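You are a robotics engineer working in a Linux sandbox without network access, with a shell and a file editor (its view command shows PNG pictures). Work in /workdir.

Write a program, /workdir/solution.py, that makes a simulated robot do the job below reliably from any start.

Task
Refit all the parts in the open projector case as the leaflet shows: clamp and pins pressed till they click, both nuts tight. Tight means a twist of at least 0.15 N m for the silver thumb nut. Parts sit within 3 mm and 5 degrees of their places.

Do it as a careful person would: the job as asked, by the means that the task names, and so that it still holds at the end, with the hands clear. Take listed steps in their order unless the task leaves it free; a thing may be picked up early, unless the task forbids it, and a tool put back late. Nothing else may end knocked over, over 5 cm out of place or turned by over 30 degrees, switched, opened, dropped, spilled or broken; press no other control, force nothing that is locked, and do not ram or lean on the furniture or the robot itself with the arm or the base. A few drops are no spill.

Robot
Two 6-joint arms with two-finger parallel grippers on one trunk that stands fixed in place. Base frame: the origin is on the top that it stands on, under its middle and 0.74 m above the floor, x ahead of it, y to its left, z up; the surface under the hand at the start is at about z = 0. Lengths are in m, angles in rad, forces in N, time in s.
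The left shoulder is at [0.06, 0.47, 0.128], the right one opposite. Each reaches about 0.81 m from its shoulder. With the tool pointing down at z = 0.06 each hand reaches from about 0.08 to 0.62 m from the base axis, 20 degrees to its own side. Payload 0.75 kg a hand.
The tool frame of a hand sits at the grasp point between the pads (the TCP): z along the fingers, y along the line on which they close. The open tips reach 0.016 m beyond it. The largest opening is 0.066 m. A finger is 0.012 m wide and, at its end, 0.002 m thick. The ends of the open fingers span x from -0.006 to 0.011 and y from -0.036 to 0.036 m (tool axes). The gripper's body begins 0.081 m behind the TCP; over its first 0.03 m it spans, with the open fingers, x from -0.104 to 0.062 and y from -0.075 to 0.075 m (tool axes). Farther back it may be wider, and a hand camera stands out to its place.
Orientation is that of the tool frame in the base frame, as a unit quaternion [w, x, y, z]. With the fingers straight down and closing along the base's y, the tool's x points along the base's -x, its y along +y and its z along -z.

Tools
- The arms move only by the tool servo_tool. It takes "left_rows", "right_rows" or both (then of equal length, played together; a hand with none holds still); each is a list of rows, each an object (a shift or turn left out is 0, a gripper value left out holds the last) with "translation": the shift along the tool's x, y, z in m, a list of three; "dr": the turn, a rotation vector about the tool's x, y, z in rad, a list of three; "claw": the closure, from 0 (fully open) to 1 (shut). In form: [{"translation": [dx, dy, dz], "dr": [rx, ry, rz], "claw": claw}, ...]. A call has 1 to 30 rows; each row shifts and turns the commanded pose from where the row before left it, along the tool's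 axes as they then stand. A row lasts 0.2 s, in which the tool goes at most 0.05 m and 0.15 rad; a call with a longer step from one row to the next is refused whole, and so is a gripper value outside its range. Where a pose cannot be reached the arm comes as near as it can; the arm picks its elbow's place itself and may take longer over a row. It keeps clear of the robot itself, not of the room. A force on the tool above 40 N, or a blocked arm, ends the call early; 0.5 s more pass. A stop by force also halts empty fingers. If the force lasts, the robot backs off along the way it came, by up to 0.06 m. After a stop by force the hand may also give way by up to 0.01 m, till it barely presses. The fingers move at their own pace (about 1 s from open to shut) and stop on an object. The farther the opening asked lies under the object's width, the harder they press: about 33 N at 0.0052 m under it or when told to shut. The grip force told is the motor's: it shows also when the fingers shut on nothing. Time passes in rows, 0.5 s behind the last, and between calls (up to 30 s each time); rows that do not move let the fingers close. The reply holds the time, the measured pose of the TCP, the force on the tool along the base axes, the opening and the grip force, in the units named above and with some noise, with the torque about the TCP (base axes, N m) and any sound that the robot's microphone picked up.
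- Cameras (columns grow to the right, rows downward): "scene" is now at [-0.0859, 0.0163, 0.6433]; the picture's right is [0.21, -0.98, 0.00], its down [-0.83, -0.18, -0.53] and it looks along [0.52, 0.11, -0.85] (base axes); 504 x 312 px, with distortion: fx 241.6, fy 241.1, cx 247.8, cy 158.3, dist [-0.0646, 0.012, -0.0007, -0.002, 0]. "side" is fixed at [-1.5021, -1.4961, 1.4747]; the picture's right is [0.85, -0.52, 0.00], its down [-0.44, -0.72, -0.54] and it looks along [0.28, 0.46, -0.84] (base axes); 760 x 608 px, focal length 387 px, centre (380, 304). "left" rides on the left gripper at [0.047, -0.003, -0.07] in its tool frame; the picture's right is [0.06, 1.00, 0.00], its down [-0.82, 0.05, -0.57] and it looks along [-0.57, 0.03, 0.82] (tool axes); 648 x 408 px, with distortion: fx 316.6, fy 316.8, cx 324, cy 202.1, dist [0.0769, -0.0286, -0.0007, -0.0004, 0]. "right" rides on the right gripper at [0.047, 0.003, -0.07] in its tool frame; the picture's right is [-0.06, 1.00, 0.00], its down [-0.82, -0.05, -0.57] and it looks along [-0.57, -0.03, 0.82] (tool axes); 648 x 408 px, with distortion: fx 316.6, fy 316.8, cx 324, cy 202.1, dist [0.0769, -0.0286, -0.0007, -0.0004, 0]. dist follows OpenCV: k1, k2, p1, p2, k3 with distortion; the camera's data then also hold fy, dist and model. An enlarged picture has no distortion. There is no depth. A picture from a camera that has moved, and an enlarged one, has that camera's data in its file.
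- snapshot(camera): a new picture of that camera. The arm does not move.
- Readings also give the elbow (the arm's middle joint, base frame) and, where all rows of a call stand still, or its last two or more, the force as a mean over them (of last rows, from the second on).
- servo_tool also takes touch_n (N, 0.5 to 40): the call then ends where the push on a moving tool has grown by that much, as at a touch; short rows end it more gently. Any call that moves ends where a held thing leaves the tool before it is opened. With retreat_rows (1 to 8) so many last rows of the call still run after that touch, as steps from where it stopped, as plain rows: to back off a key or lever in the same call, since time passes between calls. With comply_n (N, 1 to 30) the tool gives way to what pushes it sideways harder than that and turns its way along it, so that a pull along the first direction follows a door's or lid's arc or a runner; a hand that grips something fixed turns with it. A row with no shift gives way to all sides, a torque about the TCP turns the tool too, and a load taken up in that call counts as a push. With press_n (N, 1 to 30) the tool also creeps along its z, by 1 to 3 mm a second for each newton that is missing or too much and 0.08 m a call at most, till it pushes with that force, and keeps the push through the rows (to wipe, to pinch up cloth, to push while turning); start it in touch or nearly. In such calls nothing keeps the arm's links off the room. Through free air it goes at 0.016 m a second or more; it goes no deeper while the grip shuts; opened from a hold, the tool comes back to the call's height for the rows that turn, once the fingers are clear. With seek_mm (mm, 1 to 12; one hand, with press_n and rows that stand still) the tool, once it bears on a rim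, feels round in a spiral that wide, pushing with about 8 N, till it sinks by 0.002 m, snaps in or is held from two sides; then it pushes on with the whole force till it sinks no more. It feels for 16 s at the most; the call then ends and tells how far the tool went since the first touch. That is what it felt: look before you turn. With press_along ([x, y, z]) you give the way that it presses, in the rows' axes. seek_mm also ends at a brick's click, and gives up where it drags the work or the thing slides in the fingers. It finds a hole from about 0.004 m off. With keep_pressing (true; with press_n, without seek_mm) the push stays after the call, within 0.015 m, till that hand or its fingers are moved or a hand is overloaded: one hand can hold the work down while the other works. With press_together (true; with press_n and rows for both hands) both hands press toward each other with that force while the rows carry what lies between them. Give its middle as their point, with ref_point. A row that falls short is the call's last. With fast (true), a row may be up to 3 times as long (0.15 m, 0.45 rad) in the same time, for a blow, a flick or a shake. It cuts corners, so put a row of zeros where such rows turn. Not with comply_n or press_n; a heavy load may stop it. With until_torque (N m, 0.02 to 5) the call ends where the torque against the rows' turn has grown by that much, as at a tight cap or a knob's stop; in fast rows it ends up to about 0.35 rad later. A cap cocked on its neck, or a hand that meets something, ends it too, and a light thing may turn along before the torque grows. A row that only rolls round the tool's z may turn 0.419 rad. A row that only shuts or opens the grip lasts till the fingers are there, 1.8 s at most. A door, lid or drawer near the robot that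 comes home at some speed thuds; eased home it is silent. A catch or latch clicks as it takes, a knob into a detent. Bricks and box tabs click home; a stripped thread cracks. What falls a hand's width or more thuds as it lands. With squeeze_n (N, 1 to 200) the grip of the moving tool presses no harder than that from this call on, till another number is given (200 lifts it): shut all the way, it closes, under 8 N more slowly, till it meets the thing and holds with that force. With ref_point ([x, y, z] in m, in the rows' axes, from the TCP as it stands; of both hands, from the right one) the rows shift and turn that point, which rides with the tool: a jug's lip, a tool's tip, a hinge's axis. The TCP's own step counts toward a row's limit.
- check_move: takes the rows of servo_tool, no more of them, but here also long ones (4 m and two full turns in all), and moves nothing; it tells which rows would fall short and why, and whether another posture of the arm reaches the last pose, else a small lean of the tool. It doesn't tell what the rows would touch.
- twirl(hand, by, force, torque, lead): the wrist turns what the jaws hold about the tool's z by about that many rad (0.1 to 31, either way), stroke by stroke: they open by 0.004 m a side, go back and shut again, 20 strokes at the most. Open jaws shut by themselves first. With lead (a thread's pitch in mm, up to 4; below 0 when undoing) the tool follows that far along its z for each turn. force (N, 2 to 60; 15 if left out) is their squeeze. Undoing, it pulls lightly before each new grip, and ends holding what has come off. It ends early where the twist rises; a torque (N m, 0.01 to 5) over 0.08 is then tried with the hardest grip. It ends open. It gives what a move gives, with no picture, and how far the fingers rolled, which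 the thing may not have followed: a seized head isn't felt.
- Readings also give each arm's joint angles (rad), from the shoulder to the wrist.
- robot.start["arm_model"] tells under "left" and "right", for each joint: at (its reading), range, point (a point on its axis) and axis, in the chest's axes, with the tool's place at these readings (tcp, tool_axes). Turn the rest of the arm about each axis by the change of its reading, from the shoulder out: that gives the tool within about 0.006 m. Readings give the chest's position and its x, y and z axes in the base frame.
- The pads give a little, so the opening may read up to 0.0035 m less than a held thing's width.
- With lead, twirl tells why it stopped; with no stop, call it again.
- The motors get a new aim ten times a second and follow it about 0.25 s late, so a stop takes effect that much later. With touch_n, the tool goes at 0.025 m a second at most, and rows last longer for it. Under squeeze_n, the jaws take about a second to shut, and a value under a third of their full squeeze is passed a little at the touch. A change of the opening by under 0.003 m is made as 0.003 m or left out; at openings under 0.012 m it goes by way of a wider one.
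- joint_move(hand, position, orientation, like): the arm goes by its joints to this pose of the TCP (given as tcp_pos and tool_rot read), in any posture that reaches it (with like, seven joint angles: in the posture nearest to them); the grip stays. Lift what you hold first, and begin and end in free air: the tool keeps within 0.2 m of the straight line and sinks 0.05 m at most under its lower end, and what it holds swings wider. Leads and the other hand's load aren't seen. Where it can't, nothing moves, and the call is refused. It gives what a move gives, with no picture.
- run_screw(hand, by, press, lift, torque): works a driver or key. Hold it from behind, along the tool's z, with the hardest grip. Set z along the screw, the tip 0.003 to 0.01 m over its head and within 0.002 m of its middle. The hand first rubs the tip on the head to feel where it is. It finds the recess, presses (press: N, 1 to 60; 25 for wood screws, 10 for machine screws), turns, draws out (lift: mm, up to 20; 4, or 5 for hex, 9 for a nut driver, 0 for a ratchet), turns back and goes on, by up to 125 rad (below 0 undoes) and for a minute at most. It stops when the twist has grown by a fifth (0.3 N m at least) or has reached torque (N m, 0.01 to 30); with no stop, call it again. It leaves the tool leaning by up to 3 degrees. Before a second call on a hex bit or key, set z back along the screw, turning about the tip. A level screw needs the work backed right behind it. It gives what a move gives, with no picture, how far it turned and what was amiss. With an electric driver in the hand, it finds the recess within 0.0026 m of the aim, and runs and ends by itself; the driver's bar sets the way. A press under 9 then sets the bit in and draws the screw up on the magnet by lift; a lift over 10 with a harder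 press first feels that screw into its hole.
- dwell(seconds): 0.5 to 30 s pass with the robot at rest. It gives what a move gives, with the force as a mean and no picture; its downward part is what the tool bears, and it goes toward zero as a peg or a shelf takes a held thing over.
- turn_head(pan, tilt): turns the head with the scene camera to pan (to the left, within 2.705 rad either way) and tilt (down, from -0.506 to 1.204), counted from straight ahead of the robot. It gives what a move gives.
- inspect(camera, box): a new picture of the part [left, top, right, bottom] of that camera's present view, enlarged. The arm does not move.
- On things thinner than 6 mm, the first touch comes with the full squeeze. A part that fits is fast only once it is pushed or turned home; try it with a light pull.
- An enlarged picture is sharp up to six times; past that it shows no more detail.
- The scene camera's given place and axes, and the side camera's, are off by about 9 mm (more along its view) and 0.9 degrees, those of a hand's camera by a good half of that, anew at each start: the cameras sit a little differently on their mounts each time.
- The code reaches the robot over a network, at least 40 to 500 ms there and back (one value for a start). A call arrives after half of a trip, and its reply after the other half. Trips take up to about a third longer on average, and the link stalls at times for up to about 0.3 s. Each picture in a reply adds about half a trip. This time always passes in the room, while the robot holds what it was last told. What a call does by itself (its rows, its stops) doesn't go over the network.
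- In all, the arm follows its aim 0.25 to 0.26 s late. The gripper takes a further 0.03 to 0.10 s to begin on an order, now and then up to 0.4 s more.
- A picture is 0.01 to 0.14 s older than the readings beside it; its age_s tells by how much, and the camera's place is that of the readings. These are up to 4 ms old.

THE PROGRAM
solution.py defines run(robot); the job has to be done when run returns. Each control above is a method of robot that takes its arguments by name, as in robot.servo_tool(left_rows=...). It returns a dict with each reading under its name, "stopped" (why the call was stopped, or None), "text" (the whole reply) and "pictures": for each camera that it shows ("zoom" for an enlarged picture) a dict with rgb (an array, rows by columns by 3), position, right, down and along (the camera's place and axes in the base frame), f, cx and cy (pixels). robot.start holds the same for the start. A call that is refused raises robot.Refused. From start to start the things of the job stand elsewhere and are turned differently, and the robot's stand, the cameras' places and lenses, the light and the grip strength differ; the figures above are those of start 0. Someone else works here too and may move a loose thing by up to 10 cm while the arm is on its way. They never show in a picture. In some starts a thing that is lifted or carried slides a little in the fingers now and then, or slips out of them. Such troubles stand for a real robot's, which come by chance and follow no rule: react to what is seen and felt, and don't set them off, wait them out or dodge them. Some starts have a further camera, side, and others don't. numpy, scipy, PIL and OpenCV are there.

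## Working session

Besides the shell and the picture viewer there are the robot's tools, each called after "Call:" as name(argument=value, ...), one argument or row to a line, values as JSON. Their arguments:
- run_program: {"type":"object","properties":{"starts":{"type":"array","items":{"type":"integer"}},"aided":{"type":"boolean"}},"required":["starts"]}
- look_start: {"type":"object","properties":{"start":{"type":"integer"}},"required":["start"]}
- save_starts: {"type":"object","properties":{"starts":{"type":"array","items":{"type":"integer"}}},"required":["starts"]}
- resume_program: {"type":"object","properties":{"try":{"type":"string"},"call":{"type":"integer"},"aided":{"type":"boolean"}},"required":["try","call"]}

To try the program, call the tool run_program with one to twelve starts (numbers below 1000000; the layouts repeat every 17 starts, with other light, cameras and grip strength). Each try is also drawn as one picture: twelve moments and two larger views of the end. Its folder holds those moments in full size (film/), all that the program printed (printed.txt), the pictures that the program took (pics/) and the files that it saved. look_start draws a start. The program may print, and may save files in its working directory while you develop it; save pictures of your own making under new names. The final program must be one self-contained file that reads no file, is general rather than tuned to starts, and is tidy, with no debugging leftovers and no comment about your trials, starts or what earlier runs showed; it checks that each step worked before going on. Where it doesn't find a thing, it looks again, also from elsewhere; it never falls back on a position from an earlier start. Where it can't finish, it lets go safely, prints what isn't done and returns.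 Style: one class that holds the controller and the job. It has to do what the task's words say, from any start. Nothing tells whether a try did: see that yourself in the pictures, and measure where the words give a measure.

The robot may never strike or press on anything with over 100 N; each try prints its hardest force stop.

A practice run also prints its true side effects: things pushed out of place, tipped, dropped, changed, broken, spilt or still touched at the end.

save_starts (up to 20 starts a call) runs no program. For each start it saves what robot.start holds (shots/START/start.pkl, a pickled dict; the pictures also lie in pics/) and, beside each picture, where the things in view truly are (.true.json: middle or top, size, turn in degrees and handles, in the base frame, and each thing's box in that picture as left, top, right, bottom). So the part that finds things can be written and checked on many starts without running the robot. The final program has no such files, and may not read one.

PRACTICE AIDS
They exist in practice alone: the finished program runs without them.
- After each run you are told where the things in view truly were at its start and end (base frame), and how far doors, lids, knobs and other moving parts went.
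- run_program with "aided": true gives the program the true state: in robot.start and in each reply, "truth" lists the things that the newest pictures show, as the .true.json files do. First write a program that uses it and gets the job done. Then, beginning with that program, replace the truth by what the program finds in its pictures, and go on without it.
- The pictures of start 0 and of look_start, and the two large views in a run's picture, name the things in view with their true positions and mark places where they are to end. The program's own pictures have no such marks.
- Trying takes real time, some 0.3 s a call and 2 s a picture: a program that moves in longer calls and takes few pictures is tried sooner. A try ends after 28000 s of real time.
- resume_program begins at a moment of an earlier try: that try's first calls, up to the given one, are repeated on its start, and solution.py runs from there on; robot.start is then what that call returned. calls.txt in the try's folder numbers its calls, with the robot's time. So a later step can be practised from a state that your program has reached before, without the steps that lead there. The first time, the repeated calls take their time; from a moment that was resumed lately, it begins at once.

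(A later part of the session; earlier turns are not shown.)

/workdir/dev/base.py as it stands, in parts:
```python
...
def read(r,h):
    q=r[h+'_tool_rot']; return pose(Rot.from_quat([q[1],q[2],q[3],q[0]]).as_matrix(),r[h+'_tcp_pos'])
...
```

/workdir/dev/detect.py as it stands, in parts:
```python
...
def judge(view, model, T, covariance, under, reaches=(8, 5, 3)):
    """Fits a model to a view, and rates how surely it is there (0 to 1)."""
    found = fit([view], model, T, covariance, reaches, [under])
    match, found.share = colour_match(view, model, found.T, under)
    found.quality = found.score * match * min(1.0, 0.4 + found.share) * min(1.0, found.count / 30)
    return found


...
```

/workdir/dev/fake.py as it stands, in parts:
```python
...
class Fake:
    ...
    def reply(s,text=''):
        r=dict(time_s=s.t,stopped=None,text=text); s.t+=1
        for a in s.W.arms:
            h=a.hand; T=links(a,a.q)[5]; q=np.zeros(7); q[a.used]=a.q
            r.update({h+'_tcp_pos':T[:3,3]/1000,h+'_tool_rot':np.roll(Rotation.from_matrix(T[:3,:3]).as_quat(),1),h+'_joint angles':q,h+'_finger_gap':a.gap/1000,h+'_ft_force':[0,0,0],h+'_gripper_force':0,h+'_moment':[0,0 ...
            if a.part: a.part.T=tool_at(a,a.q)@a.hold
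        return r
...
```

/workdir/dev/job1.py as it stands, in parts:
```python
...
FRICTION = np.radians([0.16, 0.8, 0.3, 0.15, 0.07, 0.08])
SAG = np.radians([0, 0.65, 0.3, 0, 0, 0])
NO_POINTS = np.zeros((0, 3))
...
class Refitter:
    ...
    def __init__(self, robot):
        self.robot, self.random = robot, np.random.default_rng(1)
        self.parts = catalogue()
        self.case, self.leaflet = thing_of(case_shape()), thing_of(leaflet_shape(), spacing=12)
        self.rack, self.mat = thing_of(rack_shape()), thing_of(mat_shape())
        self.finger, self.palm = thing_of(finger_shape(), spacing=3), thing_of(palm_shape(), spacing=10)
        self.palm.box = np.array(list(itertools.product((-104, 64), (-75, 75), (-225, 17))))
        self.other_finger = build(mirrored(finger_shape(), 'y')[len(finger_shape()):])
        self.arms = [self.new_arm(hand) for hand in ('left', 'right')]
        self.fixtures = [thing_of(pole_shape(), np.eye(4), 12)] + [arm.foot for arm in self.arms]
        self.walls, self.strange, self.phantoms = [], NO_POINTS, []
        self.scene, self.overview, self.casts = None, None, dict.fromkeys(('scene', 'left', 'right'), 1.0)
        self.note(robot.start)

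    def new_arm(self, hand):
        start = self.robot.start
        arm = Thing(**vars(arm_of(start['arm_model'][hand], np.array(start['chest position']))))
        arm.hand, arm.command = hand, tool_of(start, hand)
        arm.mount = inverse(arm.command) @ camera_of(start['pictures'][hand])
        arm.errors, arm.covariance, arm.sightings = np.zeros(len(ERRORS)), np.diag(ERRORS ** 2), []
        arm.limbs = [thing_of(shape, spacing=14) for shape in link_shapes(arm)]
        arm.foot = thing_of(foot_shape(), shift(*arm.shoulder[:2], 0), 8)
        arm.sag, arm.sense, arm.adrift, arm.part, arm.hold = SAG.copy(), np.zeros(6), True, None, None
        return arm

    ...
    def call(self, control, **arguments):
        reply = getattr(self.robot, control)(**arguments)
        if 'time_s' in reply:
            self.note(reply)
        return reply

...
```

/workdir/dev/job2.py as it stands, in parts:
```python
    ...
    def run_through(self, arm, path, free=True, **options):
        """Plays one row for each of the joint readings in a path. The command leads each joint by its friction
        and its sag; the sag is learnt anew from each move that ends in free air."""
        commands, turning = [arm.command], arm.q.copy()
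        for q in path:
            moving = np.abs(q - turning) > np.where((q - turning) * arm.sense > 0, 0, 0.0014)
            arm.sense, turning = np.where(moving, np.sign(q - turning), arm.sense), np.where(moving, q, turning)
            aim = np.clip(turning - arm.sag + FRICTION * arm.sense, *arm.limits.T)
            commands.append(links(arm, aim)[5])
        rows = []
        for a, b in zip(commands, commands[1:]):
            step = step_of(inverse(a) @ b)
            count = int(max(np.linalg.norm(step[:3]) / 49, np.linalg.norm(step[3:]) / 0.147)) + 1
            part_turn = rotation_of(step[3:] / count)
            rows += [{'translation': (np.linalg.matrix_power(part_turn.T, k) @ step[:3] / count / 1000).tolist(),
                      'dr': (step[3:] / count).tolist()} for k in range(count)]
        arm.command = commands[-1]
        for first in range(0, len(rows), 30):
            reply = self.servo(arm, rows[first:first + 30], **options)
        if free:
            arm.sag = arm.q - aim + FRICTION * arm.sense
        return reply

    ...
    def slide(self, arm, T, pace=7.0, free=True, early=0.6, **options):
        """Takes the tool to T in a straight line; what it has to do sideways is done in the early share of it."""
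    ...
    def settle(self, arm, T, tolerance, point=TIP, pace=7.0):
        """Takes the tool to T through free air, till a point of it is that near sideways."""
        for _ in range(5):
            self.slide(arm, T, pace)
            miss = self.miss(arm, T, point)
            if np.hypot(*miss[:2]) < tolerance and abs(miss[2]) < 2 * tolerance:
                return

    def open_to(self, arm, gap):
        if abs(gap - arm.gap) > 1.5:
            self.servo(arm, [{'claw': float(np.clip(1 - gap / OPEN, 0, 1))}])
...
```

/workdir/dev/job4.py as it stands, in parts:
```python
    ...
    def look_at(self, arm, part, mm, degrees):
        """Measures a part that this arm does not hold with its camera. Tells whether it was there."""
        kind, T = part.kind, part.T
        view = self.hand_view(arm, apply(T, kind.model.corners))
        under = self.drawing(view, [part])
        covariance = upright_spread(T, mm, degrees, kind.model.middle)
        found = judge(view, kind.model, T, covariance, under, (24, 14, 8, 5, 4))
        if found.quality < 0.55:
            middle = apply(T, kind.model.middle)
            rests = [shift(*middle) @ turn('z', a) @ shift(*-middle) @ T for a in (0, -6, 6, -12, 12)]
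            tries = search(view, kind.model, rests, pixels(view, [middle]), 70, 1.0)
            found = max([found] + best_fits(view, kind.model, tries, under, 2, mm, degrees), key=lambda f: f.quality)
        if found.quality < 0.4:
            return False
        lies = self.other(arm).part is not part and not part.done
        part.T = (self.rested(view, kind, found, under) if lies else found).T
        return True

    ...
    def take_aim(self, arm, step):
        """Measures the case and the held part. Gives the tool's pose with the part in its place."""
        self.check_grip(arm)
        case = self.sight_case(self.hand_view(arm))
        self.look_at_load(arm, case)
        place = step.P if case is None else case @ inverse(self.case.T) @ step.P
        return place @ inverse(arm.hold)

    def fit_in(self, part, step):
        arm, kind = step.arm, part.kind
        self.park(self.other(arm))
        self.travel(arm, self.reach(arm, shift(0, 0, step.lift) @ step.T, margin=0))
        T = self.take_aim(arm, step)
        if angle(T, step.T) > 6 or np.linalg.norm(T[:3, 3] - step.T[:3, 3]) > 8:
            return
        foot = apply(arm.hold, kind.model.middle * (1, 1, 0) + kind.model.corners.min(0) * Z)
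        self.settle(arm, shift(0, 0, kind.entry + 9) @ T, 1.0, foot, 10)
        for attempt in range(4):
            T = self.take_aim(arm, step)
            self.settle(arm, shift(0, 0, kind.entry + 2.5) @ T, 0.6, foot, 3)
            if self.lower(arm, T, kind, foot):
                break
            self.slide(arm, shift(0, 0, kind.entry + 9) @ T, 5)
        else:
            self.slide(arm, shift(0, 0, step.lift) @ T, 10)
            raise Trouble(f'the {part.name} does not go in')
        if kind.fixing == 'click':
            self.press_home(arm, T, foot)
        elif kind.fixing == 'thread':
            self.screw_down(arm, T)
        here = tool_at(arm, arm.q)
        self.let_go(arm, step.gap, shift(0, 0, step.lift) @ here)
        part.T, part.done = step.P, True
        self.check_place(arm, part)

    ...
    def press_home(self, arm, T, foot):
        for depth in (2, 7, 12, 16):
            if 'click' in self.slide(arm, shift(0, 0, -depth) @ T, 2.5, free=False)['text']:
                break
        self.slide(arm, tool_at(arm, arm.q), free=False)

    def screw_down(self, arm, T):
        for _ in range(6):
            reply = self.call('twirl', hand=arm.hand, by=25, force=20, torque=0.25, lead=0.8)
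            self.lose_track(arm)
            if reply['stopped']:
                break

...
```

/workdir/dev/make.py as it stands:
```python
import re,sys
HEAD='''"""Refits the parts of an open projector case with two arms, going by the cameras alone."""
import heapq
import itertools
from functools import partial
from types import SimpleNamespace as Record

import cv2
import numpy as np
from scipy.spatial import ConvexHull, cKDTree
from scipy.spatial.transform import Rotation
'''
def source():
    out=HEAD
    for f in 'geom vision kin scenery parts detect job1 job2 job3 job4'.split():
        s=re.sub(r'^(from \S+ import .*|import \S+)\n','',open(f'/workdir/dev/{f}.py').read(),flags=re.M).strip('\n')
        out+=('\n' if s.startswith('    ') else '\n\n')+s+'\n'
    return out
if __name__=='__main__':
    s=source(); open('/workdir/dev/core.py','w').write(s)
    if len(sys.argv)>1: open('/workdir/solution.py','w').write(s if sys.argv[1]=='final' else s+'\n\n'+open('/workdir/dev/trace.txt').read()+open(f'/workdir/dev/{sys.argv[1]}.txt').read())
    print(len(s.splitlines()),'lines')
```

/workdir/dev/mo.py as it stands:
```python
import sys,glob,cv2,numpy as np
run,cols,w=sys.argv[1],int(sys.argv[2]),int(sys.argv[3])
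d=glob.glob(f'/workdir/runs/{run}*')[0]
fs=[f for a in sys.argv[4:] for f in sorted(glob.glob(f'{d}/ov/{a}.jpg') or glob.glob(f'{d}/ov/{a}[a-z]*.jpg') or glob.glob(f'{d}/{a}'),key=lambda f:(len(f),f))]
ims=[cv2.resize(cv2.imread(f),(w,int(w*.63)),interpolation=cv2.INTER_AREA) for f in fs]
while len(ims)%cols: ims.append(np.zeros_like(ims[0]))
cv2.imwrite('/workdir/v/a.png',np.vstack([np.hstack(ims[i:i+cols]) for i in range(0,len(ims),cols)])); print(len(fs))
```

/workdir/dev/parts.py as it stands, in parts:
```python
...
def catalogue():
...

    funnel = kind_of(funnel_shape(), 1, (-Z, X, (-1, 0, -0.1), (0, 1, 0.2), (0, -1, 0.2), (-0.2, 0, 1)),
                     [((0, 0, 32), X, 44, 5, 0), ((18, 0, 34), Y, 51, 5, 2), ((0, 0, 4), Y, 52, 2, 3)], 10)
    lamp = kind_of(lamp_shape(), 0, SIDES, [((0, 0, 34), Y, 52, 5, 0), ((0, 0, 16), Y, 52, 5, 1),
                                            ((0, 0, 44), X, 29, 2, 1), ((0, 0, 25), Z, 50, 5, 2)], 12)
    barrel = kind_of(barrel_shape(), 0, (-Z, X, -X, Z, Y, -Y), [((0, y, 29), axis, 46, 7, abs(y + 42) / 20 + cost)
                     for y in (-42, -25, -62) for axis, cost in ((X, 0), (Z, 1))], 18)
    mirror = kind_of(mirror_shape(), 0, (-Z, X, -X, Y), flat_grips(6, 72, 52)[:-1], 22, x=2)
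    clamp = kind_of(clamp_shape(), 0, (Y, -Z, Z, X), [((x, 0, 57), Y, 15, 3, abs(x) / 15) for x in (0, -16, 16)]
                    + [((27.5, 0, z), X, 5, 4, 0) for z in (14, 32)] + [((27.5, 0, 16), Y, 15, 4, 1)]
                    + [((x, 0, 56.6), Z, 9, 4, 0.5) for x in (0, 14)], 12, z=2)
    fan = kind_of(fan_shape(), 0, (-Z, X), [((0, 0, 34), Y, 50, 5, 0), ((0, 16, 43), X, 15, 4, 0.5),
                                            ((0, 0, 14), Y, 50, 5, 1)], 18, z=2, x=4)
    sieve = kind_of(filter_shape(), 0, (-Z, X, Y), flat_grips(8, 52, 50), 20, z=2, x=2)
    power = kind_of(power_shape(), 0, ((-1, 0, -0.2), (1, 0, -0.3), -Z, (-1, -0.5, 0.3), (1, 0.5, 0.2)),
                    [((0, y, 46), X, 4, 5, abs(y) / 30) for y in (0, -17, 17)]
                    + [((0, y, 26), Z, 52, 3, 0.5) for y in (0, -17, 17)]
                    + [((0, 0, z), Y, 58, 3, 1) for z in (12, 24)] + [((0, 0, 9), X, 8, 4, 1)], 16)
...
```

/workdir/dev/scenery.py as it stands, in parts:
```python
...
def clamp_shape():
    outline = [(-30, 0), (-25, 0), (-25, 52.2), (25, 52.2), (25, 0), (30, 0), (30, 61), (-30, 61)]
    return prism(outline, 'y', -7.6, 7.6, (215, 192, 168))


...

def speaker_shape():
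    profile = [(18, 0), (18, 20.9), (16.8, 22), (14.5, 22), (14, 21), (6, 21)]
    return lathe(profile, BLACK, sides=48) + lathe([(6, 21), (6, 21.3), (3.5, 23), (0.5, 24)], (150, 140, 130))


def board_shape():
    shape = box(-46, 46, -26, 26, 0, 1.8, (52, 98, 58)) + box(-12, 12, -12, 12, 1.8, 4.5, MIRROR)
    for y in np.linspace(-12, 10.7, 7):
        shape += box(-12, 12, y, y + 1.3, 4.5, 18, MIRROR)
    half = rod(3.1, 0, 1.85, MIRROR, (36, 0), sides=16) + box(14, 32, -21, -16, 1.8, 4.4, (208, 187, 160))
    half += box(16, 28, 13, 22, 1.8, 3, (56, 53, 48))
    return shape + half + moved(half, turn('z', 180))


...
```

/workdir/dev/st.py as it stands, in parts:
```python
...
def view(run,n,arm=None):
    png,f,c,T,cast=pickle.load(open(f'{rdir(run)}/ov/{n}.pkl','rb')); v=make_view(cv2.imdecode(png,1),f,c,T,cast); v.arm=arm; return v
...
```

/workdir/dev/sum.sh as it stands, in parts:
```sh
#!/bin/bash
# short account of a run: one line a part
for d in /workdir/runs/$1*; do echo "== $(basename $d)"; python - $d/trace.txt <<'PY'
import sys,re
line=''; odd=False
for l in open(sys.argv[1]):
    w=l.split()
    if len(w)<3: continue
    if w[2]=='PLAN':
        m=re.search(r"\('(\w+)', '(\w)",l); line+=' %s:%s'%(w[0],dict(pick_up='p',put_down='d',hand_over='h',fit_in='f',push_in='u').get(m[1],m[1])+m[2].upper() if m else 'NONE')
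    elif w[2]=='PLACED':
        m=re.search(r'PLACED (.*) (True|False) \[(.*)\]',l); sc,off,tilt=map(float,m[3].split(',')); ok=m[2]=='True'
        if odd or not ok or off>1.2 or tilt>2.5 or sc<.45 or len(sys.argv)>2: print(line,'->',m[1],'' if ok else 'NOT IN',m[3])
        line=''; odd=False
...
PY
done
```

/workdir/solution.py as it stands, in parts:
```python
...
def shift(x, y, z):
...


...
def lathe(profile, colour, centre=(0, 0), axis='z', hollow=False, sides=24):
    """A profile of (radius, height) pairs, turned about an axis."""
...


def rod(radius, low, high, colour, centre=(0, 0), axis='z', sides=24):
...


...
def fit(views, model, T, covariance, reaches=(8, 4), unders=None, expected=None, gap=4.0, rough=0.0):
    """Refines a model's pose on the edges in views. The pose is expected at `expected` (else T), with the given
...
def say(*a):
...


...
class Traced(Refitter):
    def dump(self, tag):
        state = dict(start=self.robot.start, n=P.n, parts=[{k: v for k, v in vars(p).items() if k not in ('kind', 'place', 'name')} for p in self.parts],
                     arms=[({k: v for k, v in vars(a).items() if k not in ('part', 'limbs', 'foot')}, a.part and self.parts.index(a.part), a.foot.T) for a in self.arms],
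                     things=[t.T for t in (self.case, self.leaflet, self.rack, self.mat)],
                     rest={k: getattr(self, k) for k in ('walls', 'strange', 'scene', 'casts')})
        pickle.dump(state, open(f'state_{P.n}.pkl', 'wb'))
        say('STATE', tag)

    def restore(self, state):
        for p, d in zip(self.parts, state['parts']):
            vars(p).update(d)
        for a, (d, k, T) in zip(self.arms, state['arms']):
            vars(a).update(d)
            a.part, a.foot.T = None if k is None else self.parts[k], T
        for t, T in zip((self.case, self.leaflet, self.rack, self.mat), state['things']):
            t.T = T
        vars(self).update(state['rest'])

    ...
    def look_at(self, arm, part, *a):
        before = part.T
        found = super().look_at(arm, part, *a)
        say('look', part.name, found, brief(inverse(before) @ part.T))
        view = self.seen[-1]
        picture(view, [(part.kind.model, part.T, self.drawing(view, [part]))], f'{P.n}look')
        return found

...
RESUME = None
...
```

View /workdir/v/a.png

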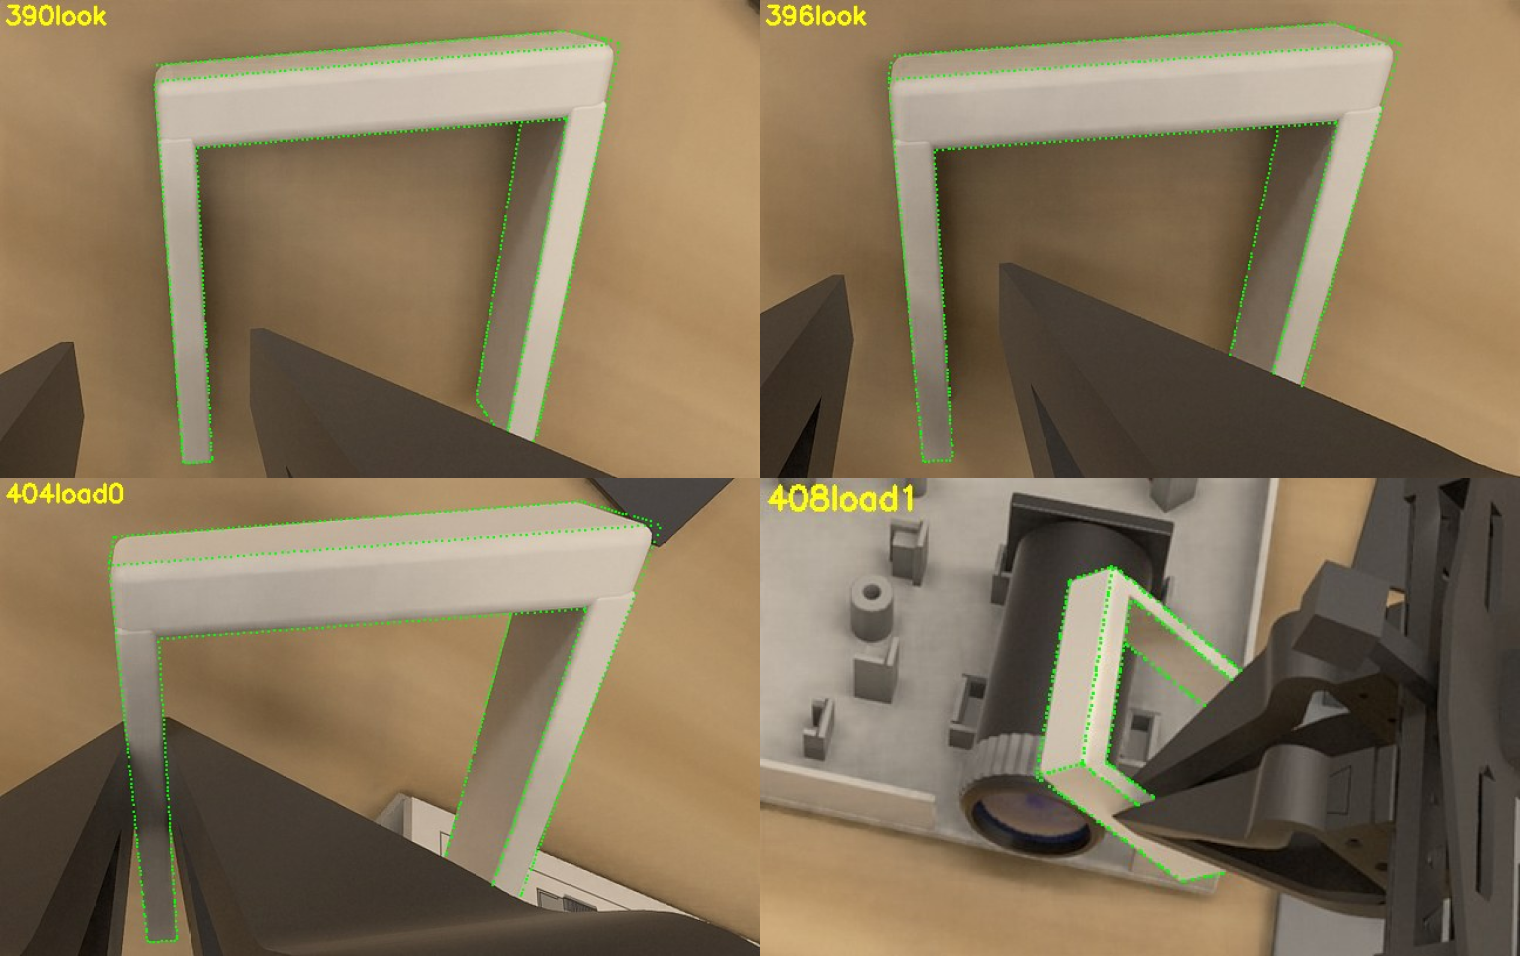

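```bash
cd /workdir/dev; export OMP_NUM_THREADS=1; cat > ed.py <<'EOF'
def sub(f,*pairs):
    s=open('/workdir/dev/'+f).read()
    for a,b in zip(pairs[::2],pairs[1::2]):
        assert s.count(a)==1,(f,s.count(a),a[:60]); s=s.replace(a,b)
    open('/workdir/dev/'+f,'w').write(s)
def between(f,a,b,new):
    s=open('/workdir/dev/'+f).read(); i=s.index(a); j=s.index(b,i+1) if b else len(s); open('/workdir/dev/'+f,'w').write(s[:i]+new+s[j:])
EOF
cat > res.sh <<'EOF'
#!/bin/bash
# res.sh RUN_DIR CALL : solution.py resumes from that state
cd /workdir/dev; sed "s#^RESUME = .*#RESUME = '/workdir/runs/$1/state_$2.pkl'#" ${3:-e1}.txt > er.txt; ls /workdir/runs/$1/state_$2.pkl && python make.py er
EOF
chmod +x res.sh; python - <<'EOF'
from ed import *
between('scenery.py','def speaker_shape','def board_shape','''def speaker_shape():
    shape = rod(18, 0, 21.4, (54, 48, 42), sides=48) + rod(14.4, 21.4, 22.6, (54, 48, 42), sides=48)
    return shape + lathe([(6, 22.6), (5, 23.2), (3, 23.8), (0.5, 24)], (150, 140, 130))


''')
sub('scenery.py',"-7.6, 7.6","-7.8, 7.8")
sub('parts.py',"((x, 0, 57), Y, 15,","((x, 0, 57), Y, 16,","(27.5, 0, 16), Y, 15","(27.5, 0, 16), Y, 16")
sub('detect.py',"found = fit([view], model, T, covariance, reaches, [under])","found = fit([view], model, T, covariance, reaches, [under], rough=0.2 if view.arm else 0)")
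sub('job1.py',"arm.sag, arm.sense, arm.adrift, arm.part, arm.hold = SAG.copy(), np.zeros(6), True, None, None",
"arm.sag, arm.friction, arm.sense, arm.adrift = SAG.copy(), FRICTION.copy(), np.zeros(6), True\n        arm.part, arm.hold = None, None",
"""        if 'time_s' in reply:
""","""        self.heard += str(reply.get('heard', ''))
        if 'time_s' in reply:
""","self.walls, self.strange, self.phantoms = [], NO_POINTS, []","self.walls, self.strange, self.phantoms, self.heard = [], NO_POINTS, [], ''")
sub('job2.py',"the sag is learnt anew from each move that ends in free air.\"\"\"","both are learnt from the moves that end in free air.\"\"\"",
"commands, turning = [arm.command], arm.q.copy()","commands, start, turning, before = [arm.command], arm.q, arm.q, arm.sense",
"turning - arm.sag + FRICTION * arm.sense","turning - arm.sag + arm.friction * arm.sense",
"""            arm.sag = arm.q - aim + FRICTION * arm.sense
""","""            if np.abs(turning - start).max() < 0.15:
                overshoot = (arm.q - turning) * arm.sense * (before * arm.sense < 0)
                arm.friction = np.clip(arm.friction - 0.25 * overshoot, 0.3 * FRICTION, 1.6 * FRICTION)
            arm.sag = arm.q - aim + arm.friction * arm.sense
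""","""        for _ in range(5):
            self.slide(arm, T, pace)
            miss = self.miss(arm, T, point)
            if np.hypot(*miss[:2]) < tolerance and abs(miss[2]) < 2 * tolerance:
                return
""","""        self.slide(arm, T, pace)
        for _ in range(4):
            miss = self.miss(arm, T, point)
            if np.hypot(*miss[:2]) < tolerance and abs(miss[2]) < 4:
                return
            self.slide(arm, shift(0, 0, -miss[2] if abs(miss[2]) < 4 else 0) @ T, pace)
""")
sub('job4.py',"if found.quality < 0.4:\n            return False","if found.quality < 0.33:\n            return False",
"self.settle(arm, shift(0, 0, kind.entry + 2.5) @ T, 0.6, foot, 3)","self.settle(arm, shift(0, 0, kind.entry + 3) @ T, 0.7, foot, 3)",
"""            T = self.take_aim(arm, step)
            self.settle""","""            T, self.heard = self.take_aim(arm, step), ''
            self.settle""",
"""        for depth in (2, 7, 12, 16):
            if 'click' in self.slide(arm, shift(0, 0, -depth) @ T, 2.5, free=False)['text']:
                break
""","""        for depth in (1, 6, 11, 15):
            if not self.clicked():
                self.slide(arm, shift(0, 0, -depth) @ T, 2.5, free=False)
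""","    def screw_down","""    def clicked(self):
        return 'snap' in self.heard or 'click' in self.heard

    def screw_down""")
sub('trace.txt',"            vars(a).update(d)\n","            vars(a).update(d)\n            a.command = d['command']\n","say('STATE', tag)","say('STATE', tag, *[np.round(a.friction / FRICTION, 1) for a in self.arms])",
"say('look', part.name, found,","say('look', part.name, found, '%.2f' % part.quality,")
sub('job4.py',"        if found.quality < 0.33:\n","        part.quality = found.quality\n        if found.quality < 0.33:\n")
EOF
./res.sh 014_start0 586
```

```text
/workdir/runs/014_start0/state_586.pkl
2158 lines
```

Call:
resume_program(
  try="014_start0",
  call=586,
  aided=true,
)

```text
start 0: the program ran to its end; ended at 2912 s after 1488 calls; force stops 0; side effects: none; picture: runs/015_start0/film.png
truly, at the start (base frame, m): open projector case middle [0.368, 0.125, 0.038], turned -91.0 degrees; blue fresnel lens middle [0.212, 0.395, 0.034], turned -89.0 degrees; red heat glass middle [0.21, 0.483, 0.034], turned -89.0 degrees; green picture panel middle [0.212, 0.351, 0.034], turned -89.0 degrees; yellow fresnel lens middle [0.211, 0.439, 0.034], turned -89.0 degrees; orange folding mirror middle [0.298, 0.397, 0.034], turned -89.0 degrees; white air filter middle [0.296, 0.485, 0.033], turned -89.0 degrees; cooling fan middle [0.166, 0.225, 0.025], turned 71.0 degrees; brown power board middle [0.43, 0.423, 0.01], turned 64.0 degrees; finned lamp block middle [0.427, 0.512, 0.025], turned 147.0 degrees; light funnel middle [0.386, 0.367, 0.024], turned 173.0 degrees; lens barrel middle [0.341, -0.268, 0.027], turned -19.0 degrees; optics cover middle [0.431, -0.122, 0.01], turned -98.0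 degrees; green main board middle [0.148, -0.073, 0.009], turned 121.0 degrees; round speaker middle [0.528, 0.094, 0.012], turned -126.0 degrees; round speaker middle [0.545, -0.273, 0.012], turned 105.0 degrees
truly, at the end (base frame, m): open projector case middle [0.343, 0.144, 0.038], turned -89.0 degrees; blue fresnel lens middle [0.398, 0.191, 0.034], turned -89.0 degrees; red heat glass middle [0.398, 0.167, 0.034], turned -89.0 degrees; green picture panel middle [0.399, 0.143, 0.034], turned 91.0 degrees; yellow fresnel lens middle [0.4, 0.119, 0.034], turned -89.0 degrees; orange folding mirror middle [0.401, 0.046, 0.034], turned -44.0 degrees; white air filter middle [0.322, 0.289, 0.034], turned -89.0 degrees; cooling fan middle [0.323, 0.255, 0.033], turned 91.0 degrees; brown power board middle [0.249, 0.147, 0.034], turned -179.0 degrees; finned lamp block middle [0.395, 0.279, 0.033], turned -89.0 degrees; light funnel middle [0.397, 0.233, 0.032], turned -89.0 degrees; lens barrel middle [0.275, 0.043, 0.035], turned -89.0 degrees; optics cover middle [0.399, 0.156, 0.071], turned -89.0 degrees; green main board middle [0.297, 0.148, 0.037], turned 91.0 degrees; round speaker middle [0.257, 0.22, 0.02], turned -36.0 degrees; round speaker middle [0.256, 0.273, 0.02], turned 155.0 degrees
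e {part.name} is not where it was')
<run_path>.Trouble: the first nut is not where it was
```

```bash
cd /workdir/runs; ../dev/sum.sh 015; grep STATE 015*/trace.txt | tail -2; tail -12 015*/trace.txt | cut -c1-200
```

```text
== 015_start0
 720:pR 736:hL 754:fL -> first pin NOT IN 0.51, 5.21, 12.07
 775:pL 788:fL -> first pin NOT IN 0.49, 5.86, 13.25
 809:pL 824:fL -> first pin NOT IN 0.48, 6.66, 12.0
 845:pL 858:fL -> first pin NOT IN 0.51, 3.27, 4.13
 882:pL 897:fL [933 TROUBLE the first pin does not go in] [934 CASE MOVED [-1.4 -8.1 0. ] [0. 0. 2.4]] 934:fL 939:fL -> first pin NOT IN 0.44, 9.06, 8.28
 964:pL 978:fL -> first pin NOT IN 0.52, 6.08, 11.69
 1003:pL 1016:fL -> first pin NOT IN 0.53, 5.85, 12.97
 1037:pL 1050:fL -> first pin NOT IN 0.49, 5.93, 9.76
 1072:pL 1086:fL -> first pin NOT IN 0.46, 9.91, 12.61
 1109:pL 1122:fL -> first pin NOT IN 0.52, 6.02, 11.75
 1147:pL 1160:fL -> first pin NOT IN 0.46, 6.77, 1.77
 1180:pL 1193:fL -> first pin NOT IN 0.46, 3.12, 5.67
 [1221 CASE MOVED [1.8 0.2 0. ] [0. 0. 0.3]] 1221:pL 1237:fL [1273 TROUBLE the first pin does not go in] [1274 CASE MOVED [ -4.2 -10.9 0. ] [0. 0. 2.]] 1274:fL -> first pin NOT IN 0.31, 1.78, 7.23
 1297:pR 1312:dR 1321:pR 1334:hL 1353:fL -> second pin NOT IN 0.52, 6.8, 3.73
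 1376:pL [1390 CASE MOVED [-0.9 -1.4 0. ] [ 0. 0. -0.6]] 1390:fL -> second pin NOT IN 0.52, 6.44, 3.18
 1420:pL [1434 CASE MOVED [-0.9 -1. 0. ] [ 0. 0. -0.4]] 1434:fL -> second pin NOT IN 0.51, 7.4, 3.44
 1454:pL [1469 CASE MOVED [-0.8 -0.8 0. ] [ 0. 0. -0.4]] 1469:fL 1474:fL -> second pin NOT IN 0.48, 5.07, 3.13
 1515:pL 1532:fL -> second pin NOT IN 0.52, 8.75, 4.67
 1557:pL [1570 CASE MOVED [-0.6 -0.8 0. ] [ 0. 0. -0.3]] 1570:fL -> second pin NOT IN 0.49, 5.38, 2.98
 1593:pL 1607:fL -> second pin NOT IN 0.49, 5.82, 4.0
 1633:pL [1650 CASE MOVED [-1. -1.3 0. ] [ 0. 0. -0.5]] 1650:fL -> second pin NOT IN 0.5, 6.09, 4.26
 1675:pL [1692 CASE MOVED [-0.7 -0.8 0. ] [ 0. 0. -0.3]] 1692:fL -> second pin NOT IN 0.51, 6.46, 3.01
 1713:pL [1727 CASE MOVED [-0.8 -1.2 0. ] [ 0. 0. -0.5]] 1727:fL -> second pin NOT IN 0.53, 7.22, 3.55
 1756:pL [1769 CASE MOVED [-0.9 -0.8 0. ] [ 0. 0. -0.4]] 1769:fL 1774:fL -> second pin NOT IN 0.51, 7.45, 3.2
 1799:pL [1815 CASE MOVED [-0.7 -0.9 0. ] [ 0. 0. -0.4]] 1815:fL -> second pin NOT IN 0.53, 7.49, 3.27
 1834:pL [1849 CASE MOVED [-1.1 -1.4 0. ] [ 0. 0. -0.5]] 1849:pR 1863:fR -> cover  0.7, 0.73, 0.39
 1885:pR 1900:dR 1910:pL 1925:fL -> first nut NOT IN 0.66, 7.33, 1.97
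 [1973 CASE MOVED [-4.7 -4.1 0. ] [0. 0. 1.2]] 1973:pL [1985 TROUBLE the left arm was stopped: stopped in row 7 (left hand): the held thing left the tool; the command] [1985 LOOK ROUND, missing ['first pin', 'first nut']] [2004 LOOKED ROUND, missing ['second pin']] [2005 CASE MOVED [-3.1 9.2 0. ] [0. 0. 0.3]] 2005:pR [2008 TROUBLE the first nut is not where it was] [2008 LOOK ROUND, missing ['second pin', 'first nut']] [2026 LOOKED ROUND, missing ['second pin']] 2027:pR [2030 TROUBLE the first nut is not where it was] [2030 LOOK ROUND, missing ['second pin', 'first nut']] [2048 LOOKED ROUND, missing ['second pin']] 2049:pR [2052 TROUBLE the first nut is not where it was] [2052 LOOK ROUND, missing ['second pin', 'first nut']] [2070 LOOKED ROUND, missing ['second pin']] 2071:pR [2074 TROUBLE the first nut is not where it was] [<run_path>.Trouble: first nut is not where it was] | end ['2074', '2912']
2071 2891 STATE first nut [0.8 1.3 1.6 1.3 1.5 1.6] [0.7 0.7 1.5 0.8 1.6 1.6]
2074 2912 STATE end [0.8 1.3 1.6 1.3 1.5 1.6] [0.7 0.7 1.5 0.8 1.6 1.6]
    ~~~~~~~~~~~~^^^^^^
  File "solution.py", line 2141, in advance
    step.action(part, step)
    ~~~~~~~~~~~^^^^^^^^^^^^
  File "solution.py", line 1893, in pick_up
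    self.close_in(part, step)
    ~~~~~~~~~~~~~^^^^^^^^^^^^
  File "solution.py", line 1868, in close_in
    raise Trouble(f'the {part.name} is not where it was')
<run_path>.Trouble: the first nut is not where it was

2074 2912 STATE end [0.8 1.3 1.6 1.3 1.5 1.6] [0.7 0.7 1.5 0.8 1.6 1.6]
```

```bash
cd /workdir/runs; d=015_start0; awk '$1>=754 && $1<=790' $d/trace.txt | cut -c1-150 | grep -v ' case \|STATE'; grep -c heard $d/trace.txt; grep heard $d/trace.txt | cut -c1-130 | head -8; python ../dev/mo.py 015 4 480 72[0-9]look 735load* 74[0-9]look 76[0-9]load* 774place*
```

```text
754 1000 PLAN first pin ('fit_in', 'left', 'cost 2.5', 'tilt 5', 'gap', 20.4) 0s
755 1006   . servo l 13 [321.9 162.7  90.3] F [-3.5  4.7 -0.6] gap 11.8 g 33.0
758 1006 load 0.46 [-0.4  0.   0.8] [ 0.6  0.2 -0.1]
759 1009   . servo l 5 [323.1 164.   68. ] F [ 0.5 -0.8  2.4] gap 11.8 g 32.4
759 1009   miss [-0.3 -0.6  0.6] deg 0.2
762 1009 load 0.45 [ 0.  -0.1 -0.1] [0.  0.1 0. ]
763 1012   . servo l 3 [322.6 163.5  62.8] F [ 0.8 -1.2  3.3] gap 11.8 g 33.1
763 1012   miss [ 0.1 -0.2 -0.5] deg 0.3
764 1014   . servo l 5 [322.6 161.8  55.9] F [-0.5  1.4  8.4] gap 11.8 g 33.3
764 1014   miss [ 0.1  1.5 -2.5] deg 0.4
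765 1015   . servo l 4 [323.1 163.   53. ] F [-3.9  3.7 15.4] gap 11.5 g 33.3
765 1015   miss [-0.5  0.4 -4.6] deg 0.4
766 1017   . servo l 5 [324.1 160.1  51.4] F [-1.1  2.4 15.7] gap 11.5 g 32.7
766 1017   miss [-1.7  3.4 -8. ] deg 1.2
767 1019   . servo l 6 [325.2 158.7  49.6] F [-3.9  2.1 21.9] gap 11.5 g 33.2
767 1019   miss [ -2.8   5.  -11.2] deg 1.6
768 1021   . servo l 7 [325.3 157.9  48.2] F [-4.8  3.1 23.8] gap 11.5 g 33.1
768 1021   miss [ -3.1   5.8 -13.7] deg 2.0
769 1022   . servo l 1 [325.2 157.8  48.3] F [-3.2  0.6  6.3] gap 11.5 g 32.8
769 1022   miss [ 0.   0.  -0.1] deg 0.3
770 1023   . servo l 1 [326.3 157.9  47.7] F [ 0.5 -1.3  1.4] gap 20.6 g 0.1
771 1025   . servo l 7 [326.5 157.3  88.3] F [ 0.6  0.3 -4.3] gap 20.6 g 0.0
771 1025   miss [-1.2  0.6  2. ] deg 0.4
774 1025 PLACED first pin False [0.51, 5.21, 12.07]
775 1025 PLAN first pin ('pick_up', 'left', 'cost 2.2', 'tilt 12', 'gap', 28.4) 3s
776 1030   . servo l 1 [327.1 156.4  90.5] F [ 2.3 -1.7 -1.5] gap 28.6 g 0.0
777 1033   . servo l 10 [330.9 146.6 105.3] F [-4.6  5.8 -0.4] gap 28.6 g 0.0
778 1033 look first pin True 0.47 [0.6 0.8 4.3] [-1.9 -0.5  0.4]
779 1035   . servo l 5 [327.6 154.   77.2] F [ 1.8 -1.5  0.8] gap 28.6 g 0.0
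779 1035   miss [ 0.6 -0.4  1.4] deg 0.5
780 1035 look first pin True 0.43 [-0.1 -0.2 -1.9] [0.2 0.2 0. ]
781 1037   . servo l 4 [326.6 155.3  64.9] F [ 0.1 -0.4  2.1] gap 28.6 g 0.0
781 1037   miss [ 0.5  0.7 -1.9] deg 0.3
782 1039   . servo l 4 [325.7 157.8  55.9] F [ 0.3 -0.9  2.2] gap 28.6 g 0.0
782 1039   miss [ 0.7 -0.4 -0.8] deg 0.3
783 1040   . servo l 1 [326.2 158.6  54.8] F [-0.9  0.   5.2] gap 11.8 g 33.4
784 1041   . servo l 2 [326.2 158.6  54.8] F [-0.4  0.   5.3] gap 11.8 g 32.8
785 1043   . servo l 7 [325.9 159.4 109. ] F [ 0.3 -0.1 -4.2] gap 11.8 g 33.4
785 1043   miss [ 0.3 -0.7  0.8] deg 0.5
787 1043 load 0.47 [-2.7  0.2  4.9] [-0.5 -3.3 -0. ]
788 1043 PLAN first pin ('fit_in', 'left', 'cost 1.4', 'tilt 3', 'gap', 20.4) 0s
789 1047   . servo l 8 [324. 163.  96.] F [ 4.6 -6.2 -0.3] gap 11.8 g 32.8
28
875 1150   . servo l 7 [323.7 161.1  49.9] F [-1.6  1.6 22.6] gap 11.5 g 33.2 {'heard': 'snap'}
898 1180   . servo l 16 [326.4 162.4 111.8] F [ 1.8 -2.1 -2.2] gap 11.8 g 32.4 {'heard': 'pop'}
1173 1500   . servo l 7 [316.7 163.5  50.6] F [-2.5  3.1 22.4] gap 11.5 g 33.4 {'heard': 'snap'}
1369 1777   . servo l 6 [310.1  90.4  51.2] F [-3.3  4.5 14. ] gap 11.5 g 32.9 {'heard': 'snap'}
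1387 1802   . servo l 7 [303.5  90.3 108.2] F [-0.1 -0.1 -4.4] gap 11.5 g 33.0 {'heard': 'pop'}
1413 1830   . servo l 6 [304.2  91.9  53.2] F [-2.7  3.8 15.2] gap 11.5 g 33.1 {'heard': 'snap'}
1431 1855   . servo l 7 [303.9  91.4 105.1] F [ 0.4 -1.1 -4.1] gap 11.8 g 32.9 {'heard': 'pop'}
1447 1873   . servo l 6 [302.6  92.8  50.5] F [-3.7  3.6 17.6] gap 11.8 g 33.1 {'heard': 'snap'}
10
```

View /workdir/v/a.png

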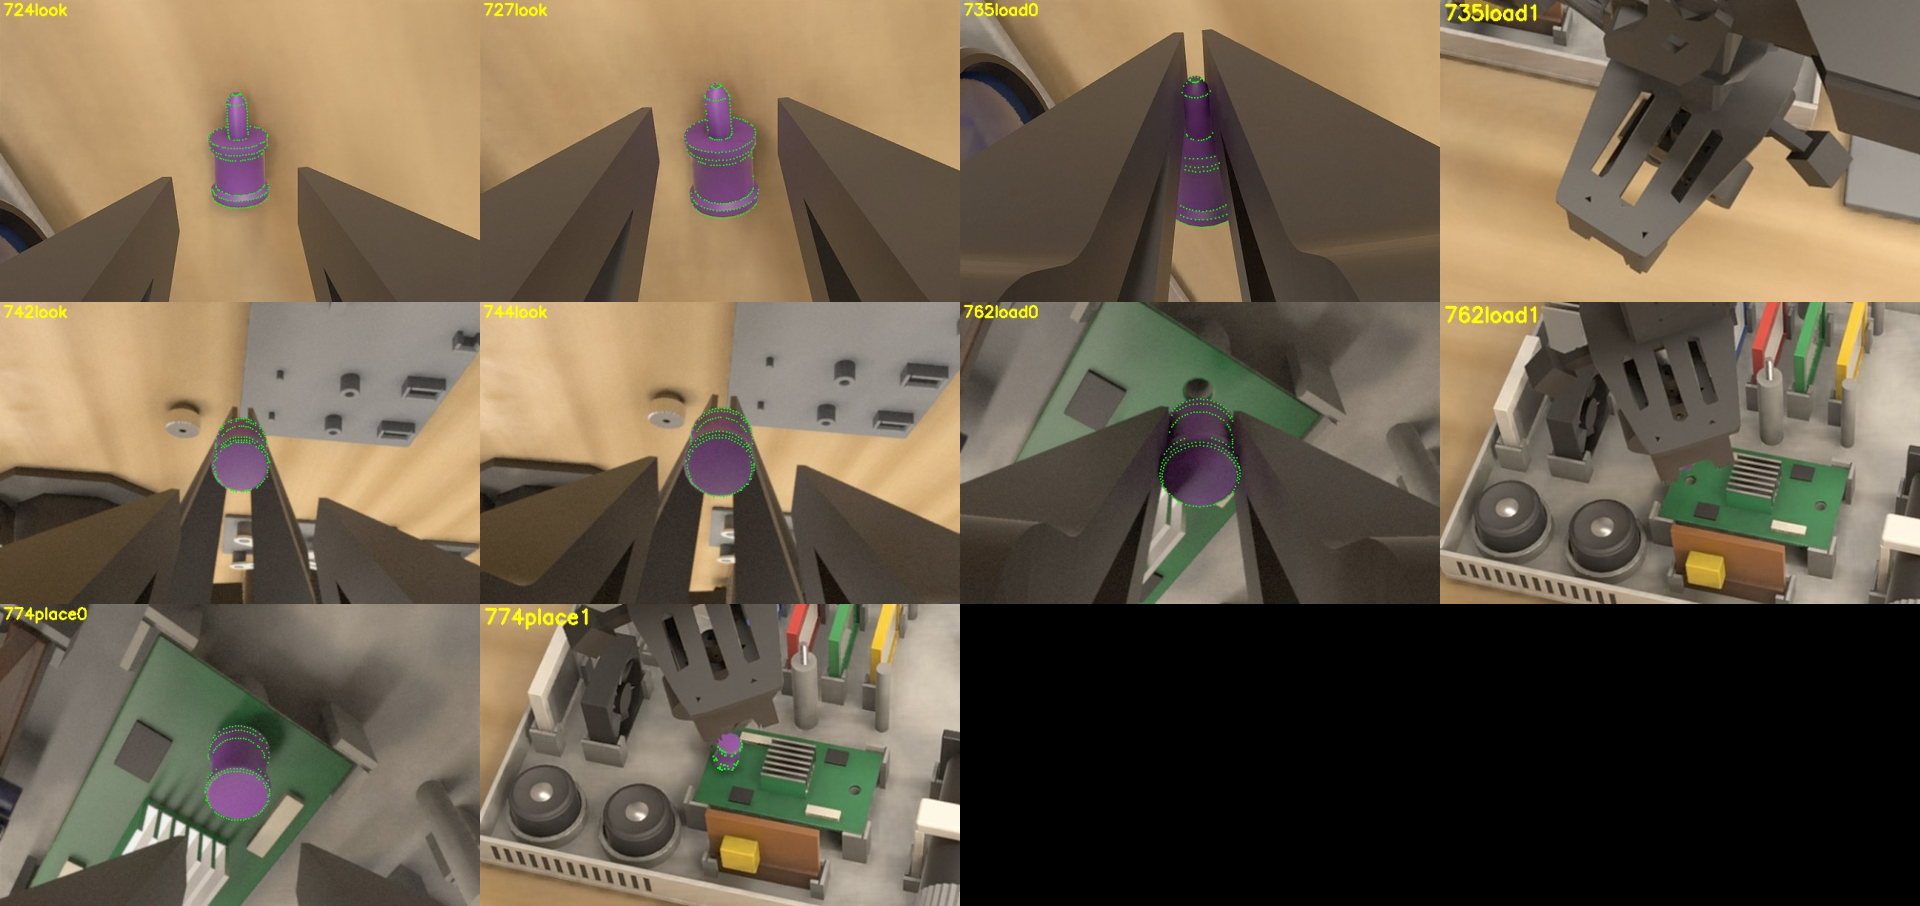

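```bash
cd /workdir/runs; d=015_start0; awk '$1>=1925 && $1<=1985' $d/trace.txt | cut -c1-330 | grep -v ' case \|STATE' | awk '$1<1945 || /twirl|PLACED|heard/'| sed 's/{.by.: 25.*lead.: 0.8}//' | head -48; python ../dev/mo.py 015 4 480 1375place* 1419place* 193[0-4]load* 197[0-2]place* 2008look
```

```text
1925 2460 PLAN first nut ('fit_in', 'left', 'cost 2.3', 'tilt 0', 'gap', 31.0) 0s
1926 2465   . servo l 15 [349.2 143.7 130.2] F [1.1 0.3 2.6] gap 23.8 g 33.3
1929 2465 load 0.66 [ 0.1 -0.  -0.4] [ 0.1  0.2 -0. ]
1930 2468   . servo l 6 [345.2 142.  100.9] F [-1.3 -0.1 11.1] gap 23.8 g 33.9
1930 2468   miss [ 2.3  0.7 -4.1] deg 0.3
1931 2469   . servo l 2 [347.5 139.8 100. ] F [ 1.1 -2.1 12.5] gap 23.8 g 32.7
1931 2469   miss [-0.2  3.1 -3.2] deg 1.0
1932 2470   . servo l 2 [347.7 140.3  99.9] F [ 0.  -1.4  9.1] gap 23.8 g 32.6
1932 2470   miss [-0.4  2.7  0.1] deg 0.9
1933 2471   . servo l 2 [347.  144.2  93.5] F [-1.3 -1.3 -0.2] gap 23.3 g 32.3
1933 2471   miss [ 0.6 -1.5  6.3] deg 1.0
1934 2472   . servo l 2 [346.6 144.1  93.1] F [  6.8 -10.   -4.2] gap 23.3 g 33.3
1934 2472   miss [ 0.9 -1.4  0.4] deg 0.5
1937 2472 load 0.69 [-0.2  0.1 -0.4] [ 0.1 -0.3 -0. ]
1938 2474   . servo l 2 [346.6 144.5  93. ] F [0.1 0.4 9.8] gap 23.3 g 33.0
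1938 2474   miss [ 0.5 -1.6 -3. ] deg 0.1
1939 2476   . servo l 2 [347.  143.9  93. ] F [-5.2  6.2  5.4] gap 23.3 g 33.2
1939 2476   miss [ 0.2 -0.9 -0. ] deg 0.1
1940 2476   . servo l 1 [347.1 143.9  93. ] F [-6.1  6.7  7.9] gap 23.3 g 32.9
1940 2476   miss [ 0.2 -0.9 -0. ] deg 0.3
1941 2477   . servo l 1 [347.  143.8  93. ] F [-7.9  8.   7.9] gap 23.3 g 32.7
1941 2477   miss [ 0.2 -0.9  0. ] deg 0.3
1942 2478   . servo l 1 [347.1 143.7  93. ] F [-6.2  8.  10.1] gap 23.3 g 33.0
1942 2478   miss [ 0.1 -0.8 -0. ] deg 0.3
1943 2480   . servo l 6 [347.8 142.7  87.8] F [-2.8  4.6 20.6] gap 23.3 g 32.8
1943 2480   miss [-0.9  0.5 -6.7] deg 1.1
1944 2481   . servo l 3 [348.  142.6  94.4] F [ 0.  -0.2 -3.8] gap 23.3 g 32.9
1944 2481   miss [-0.8  0.4  1.6] deg 0.3
1964 2570   . twirl l  [341.7 148.4  83.7] F [ 1.4 -2.1 -0.8] gap 65.8 g 0.0
1965 2634   . twirl l  [345.2 146.3  81.5] F [-3.   3.3  0.9] gap 65.8 g 0.0
1966 2707   . twirl l  [343.1 146.7  86.9] F [ 1.4 -0.6 -1.3] gap 66.0 g 0.1
1967 2795   . twirl l  [340.  141.6  90.3] F [-0.8  1.3 -1.4] gap 66.0 g 0.1 the twist at the wrist rose to the torque asked for
1972 2798 PLACED first nut False [0.66, 7.33, 1.97]
7
```

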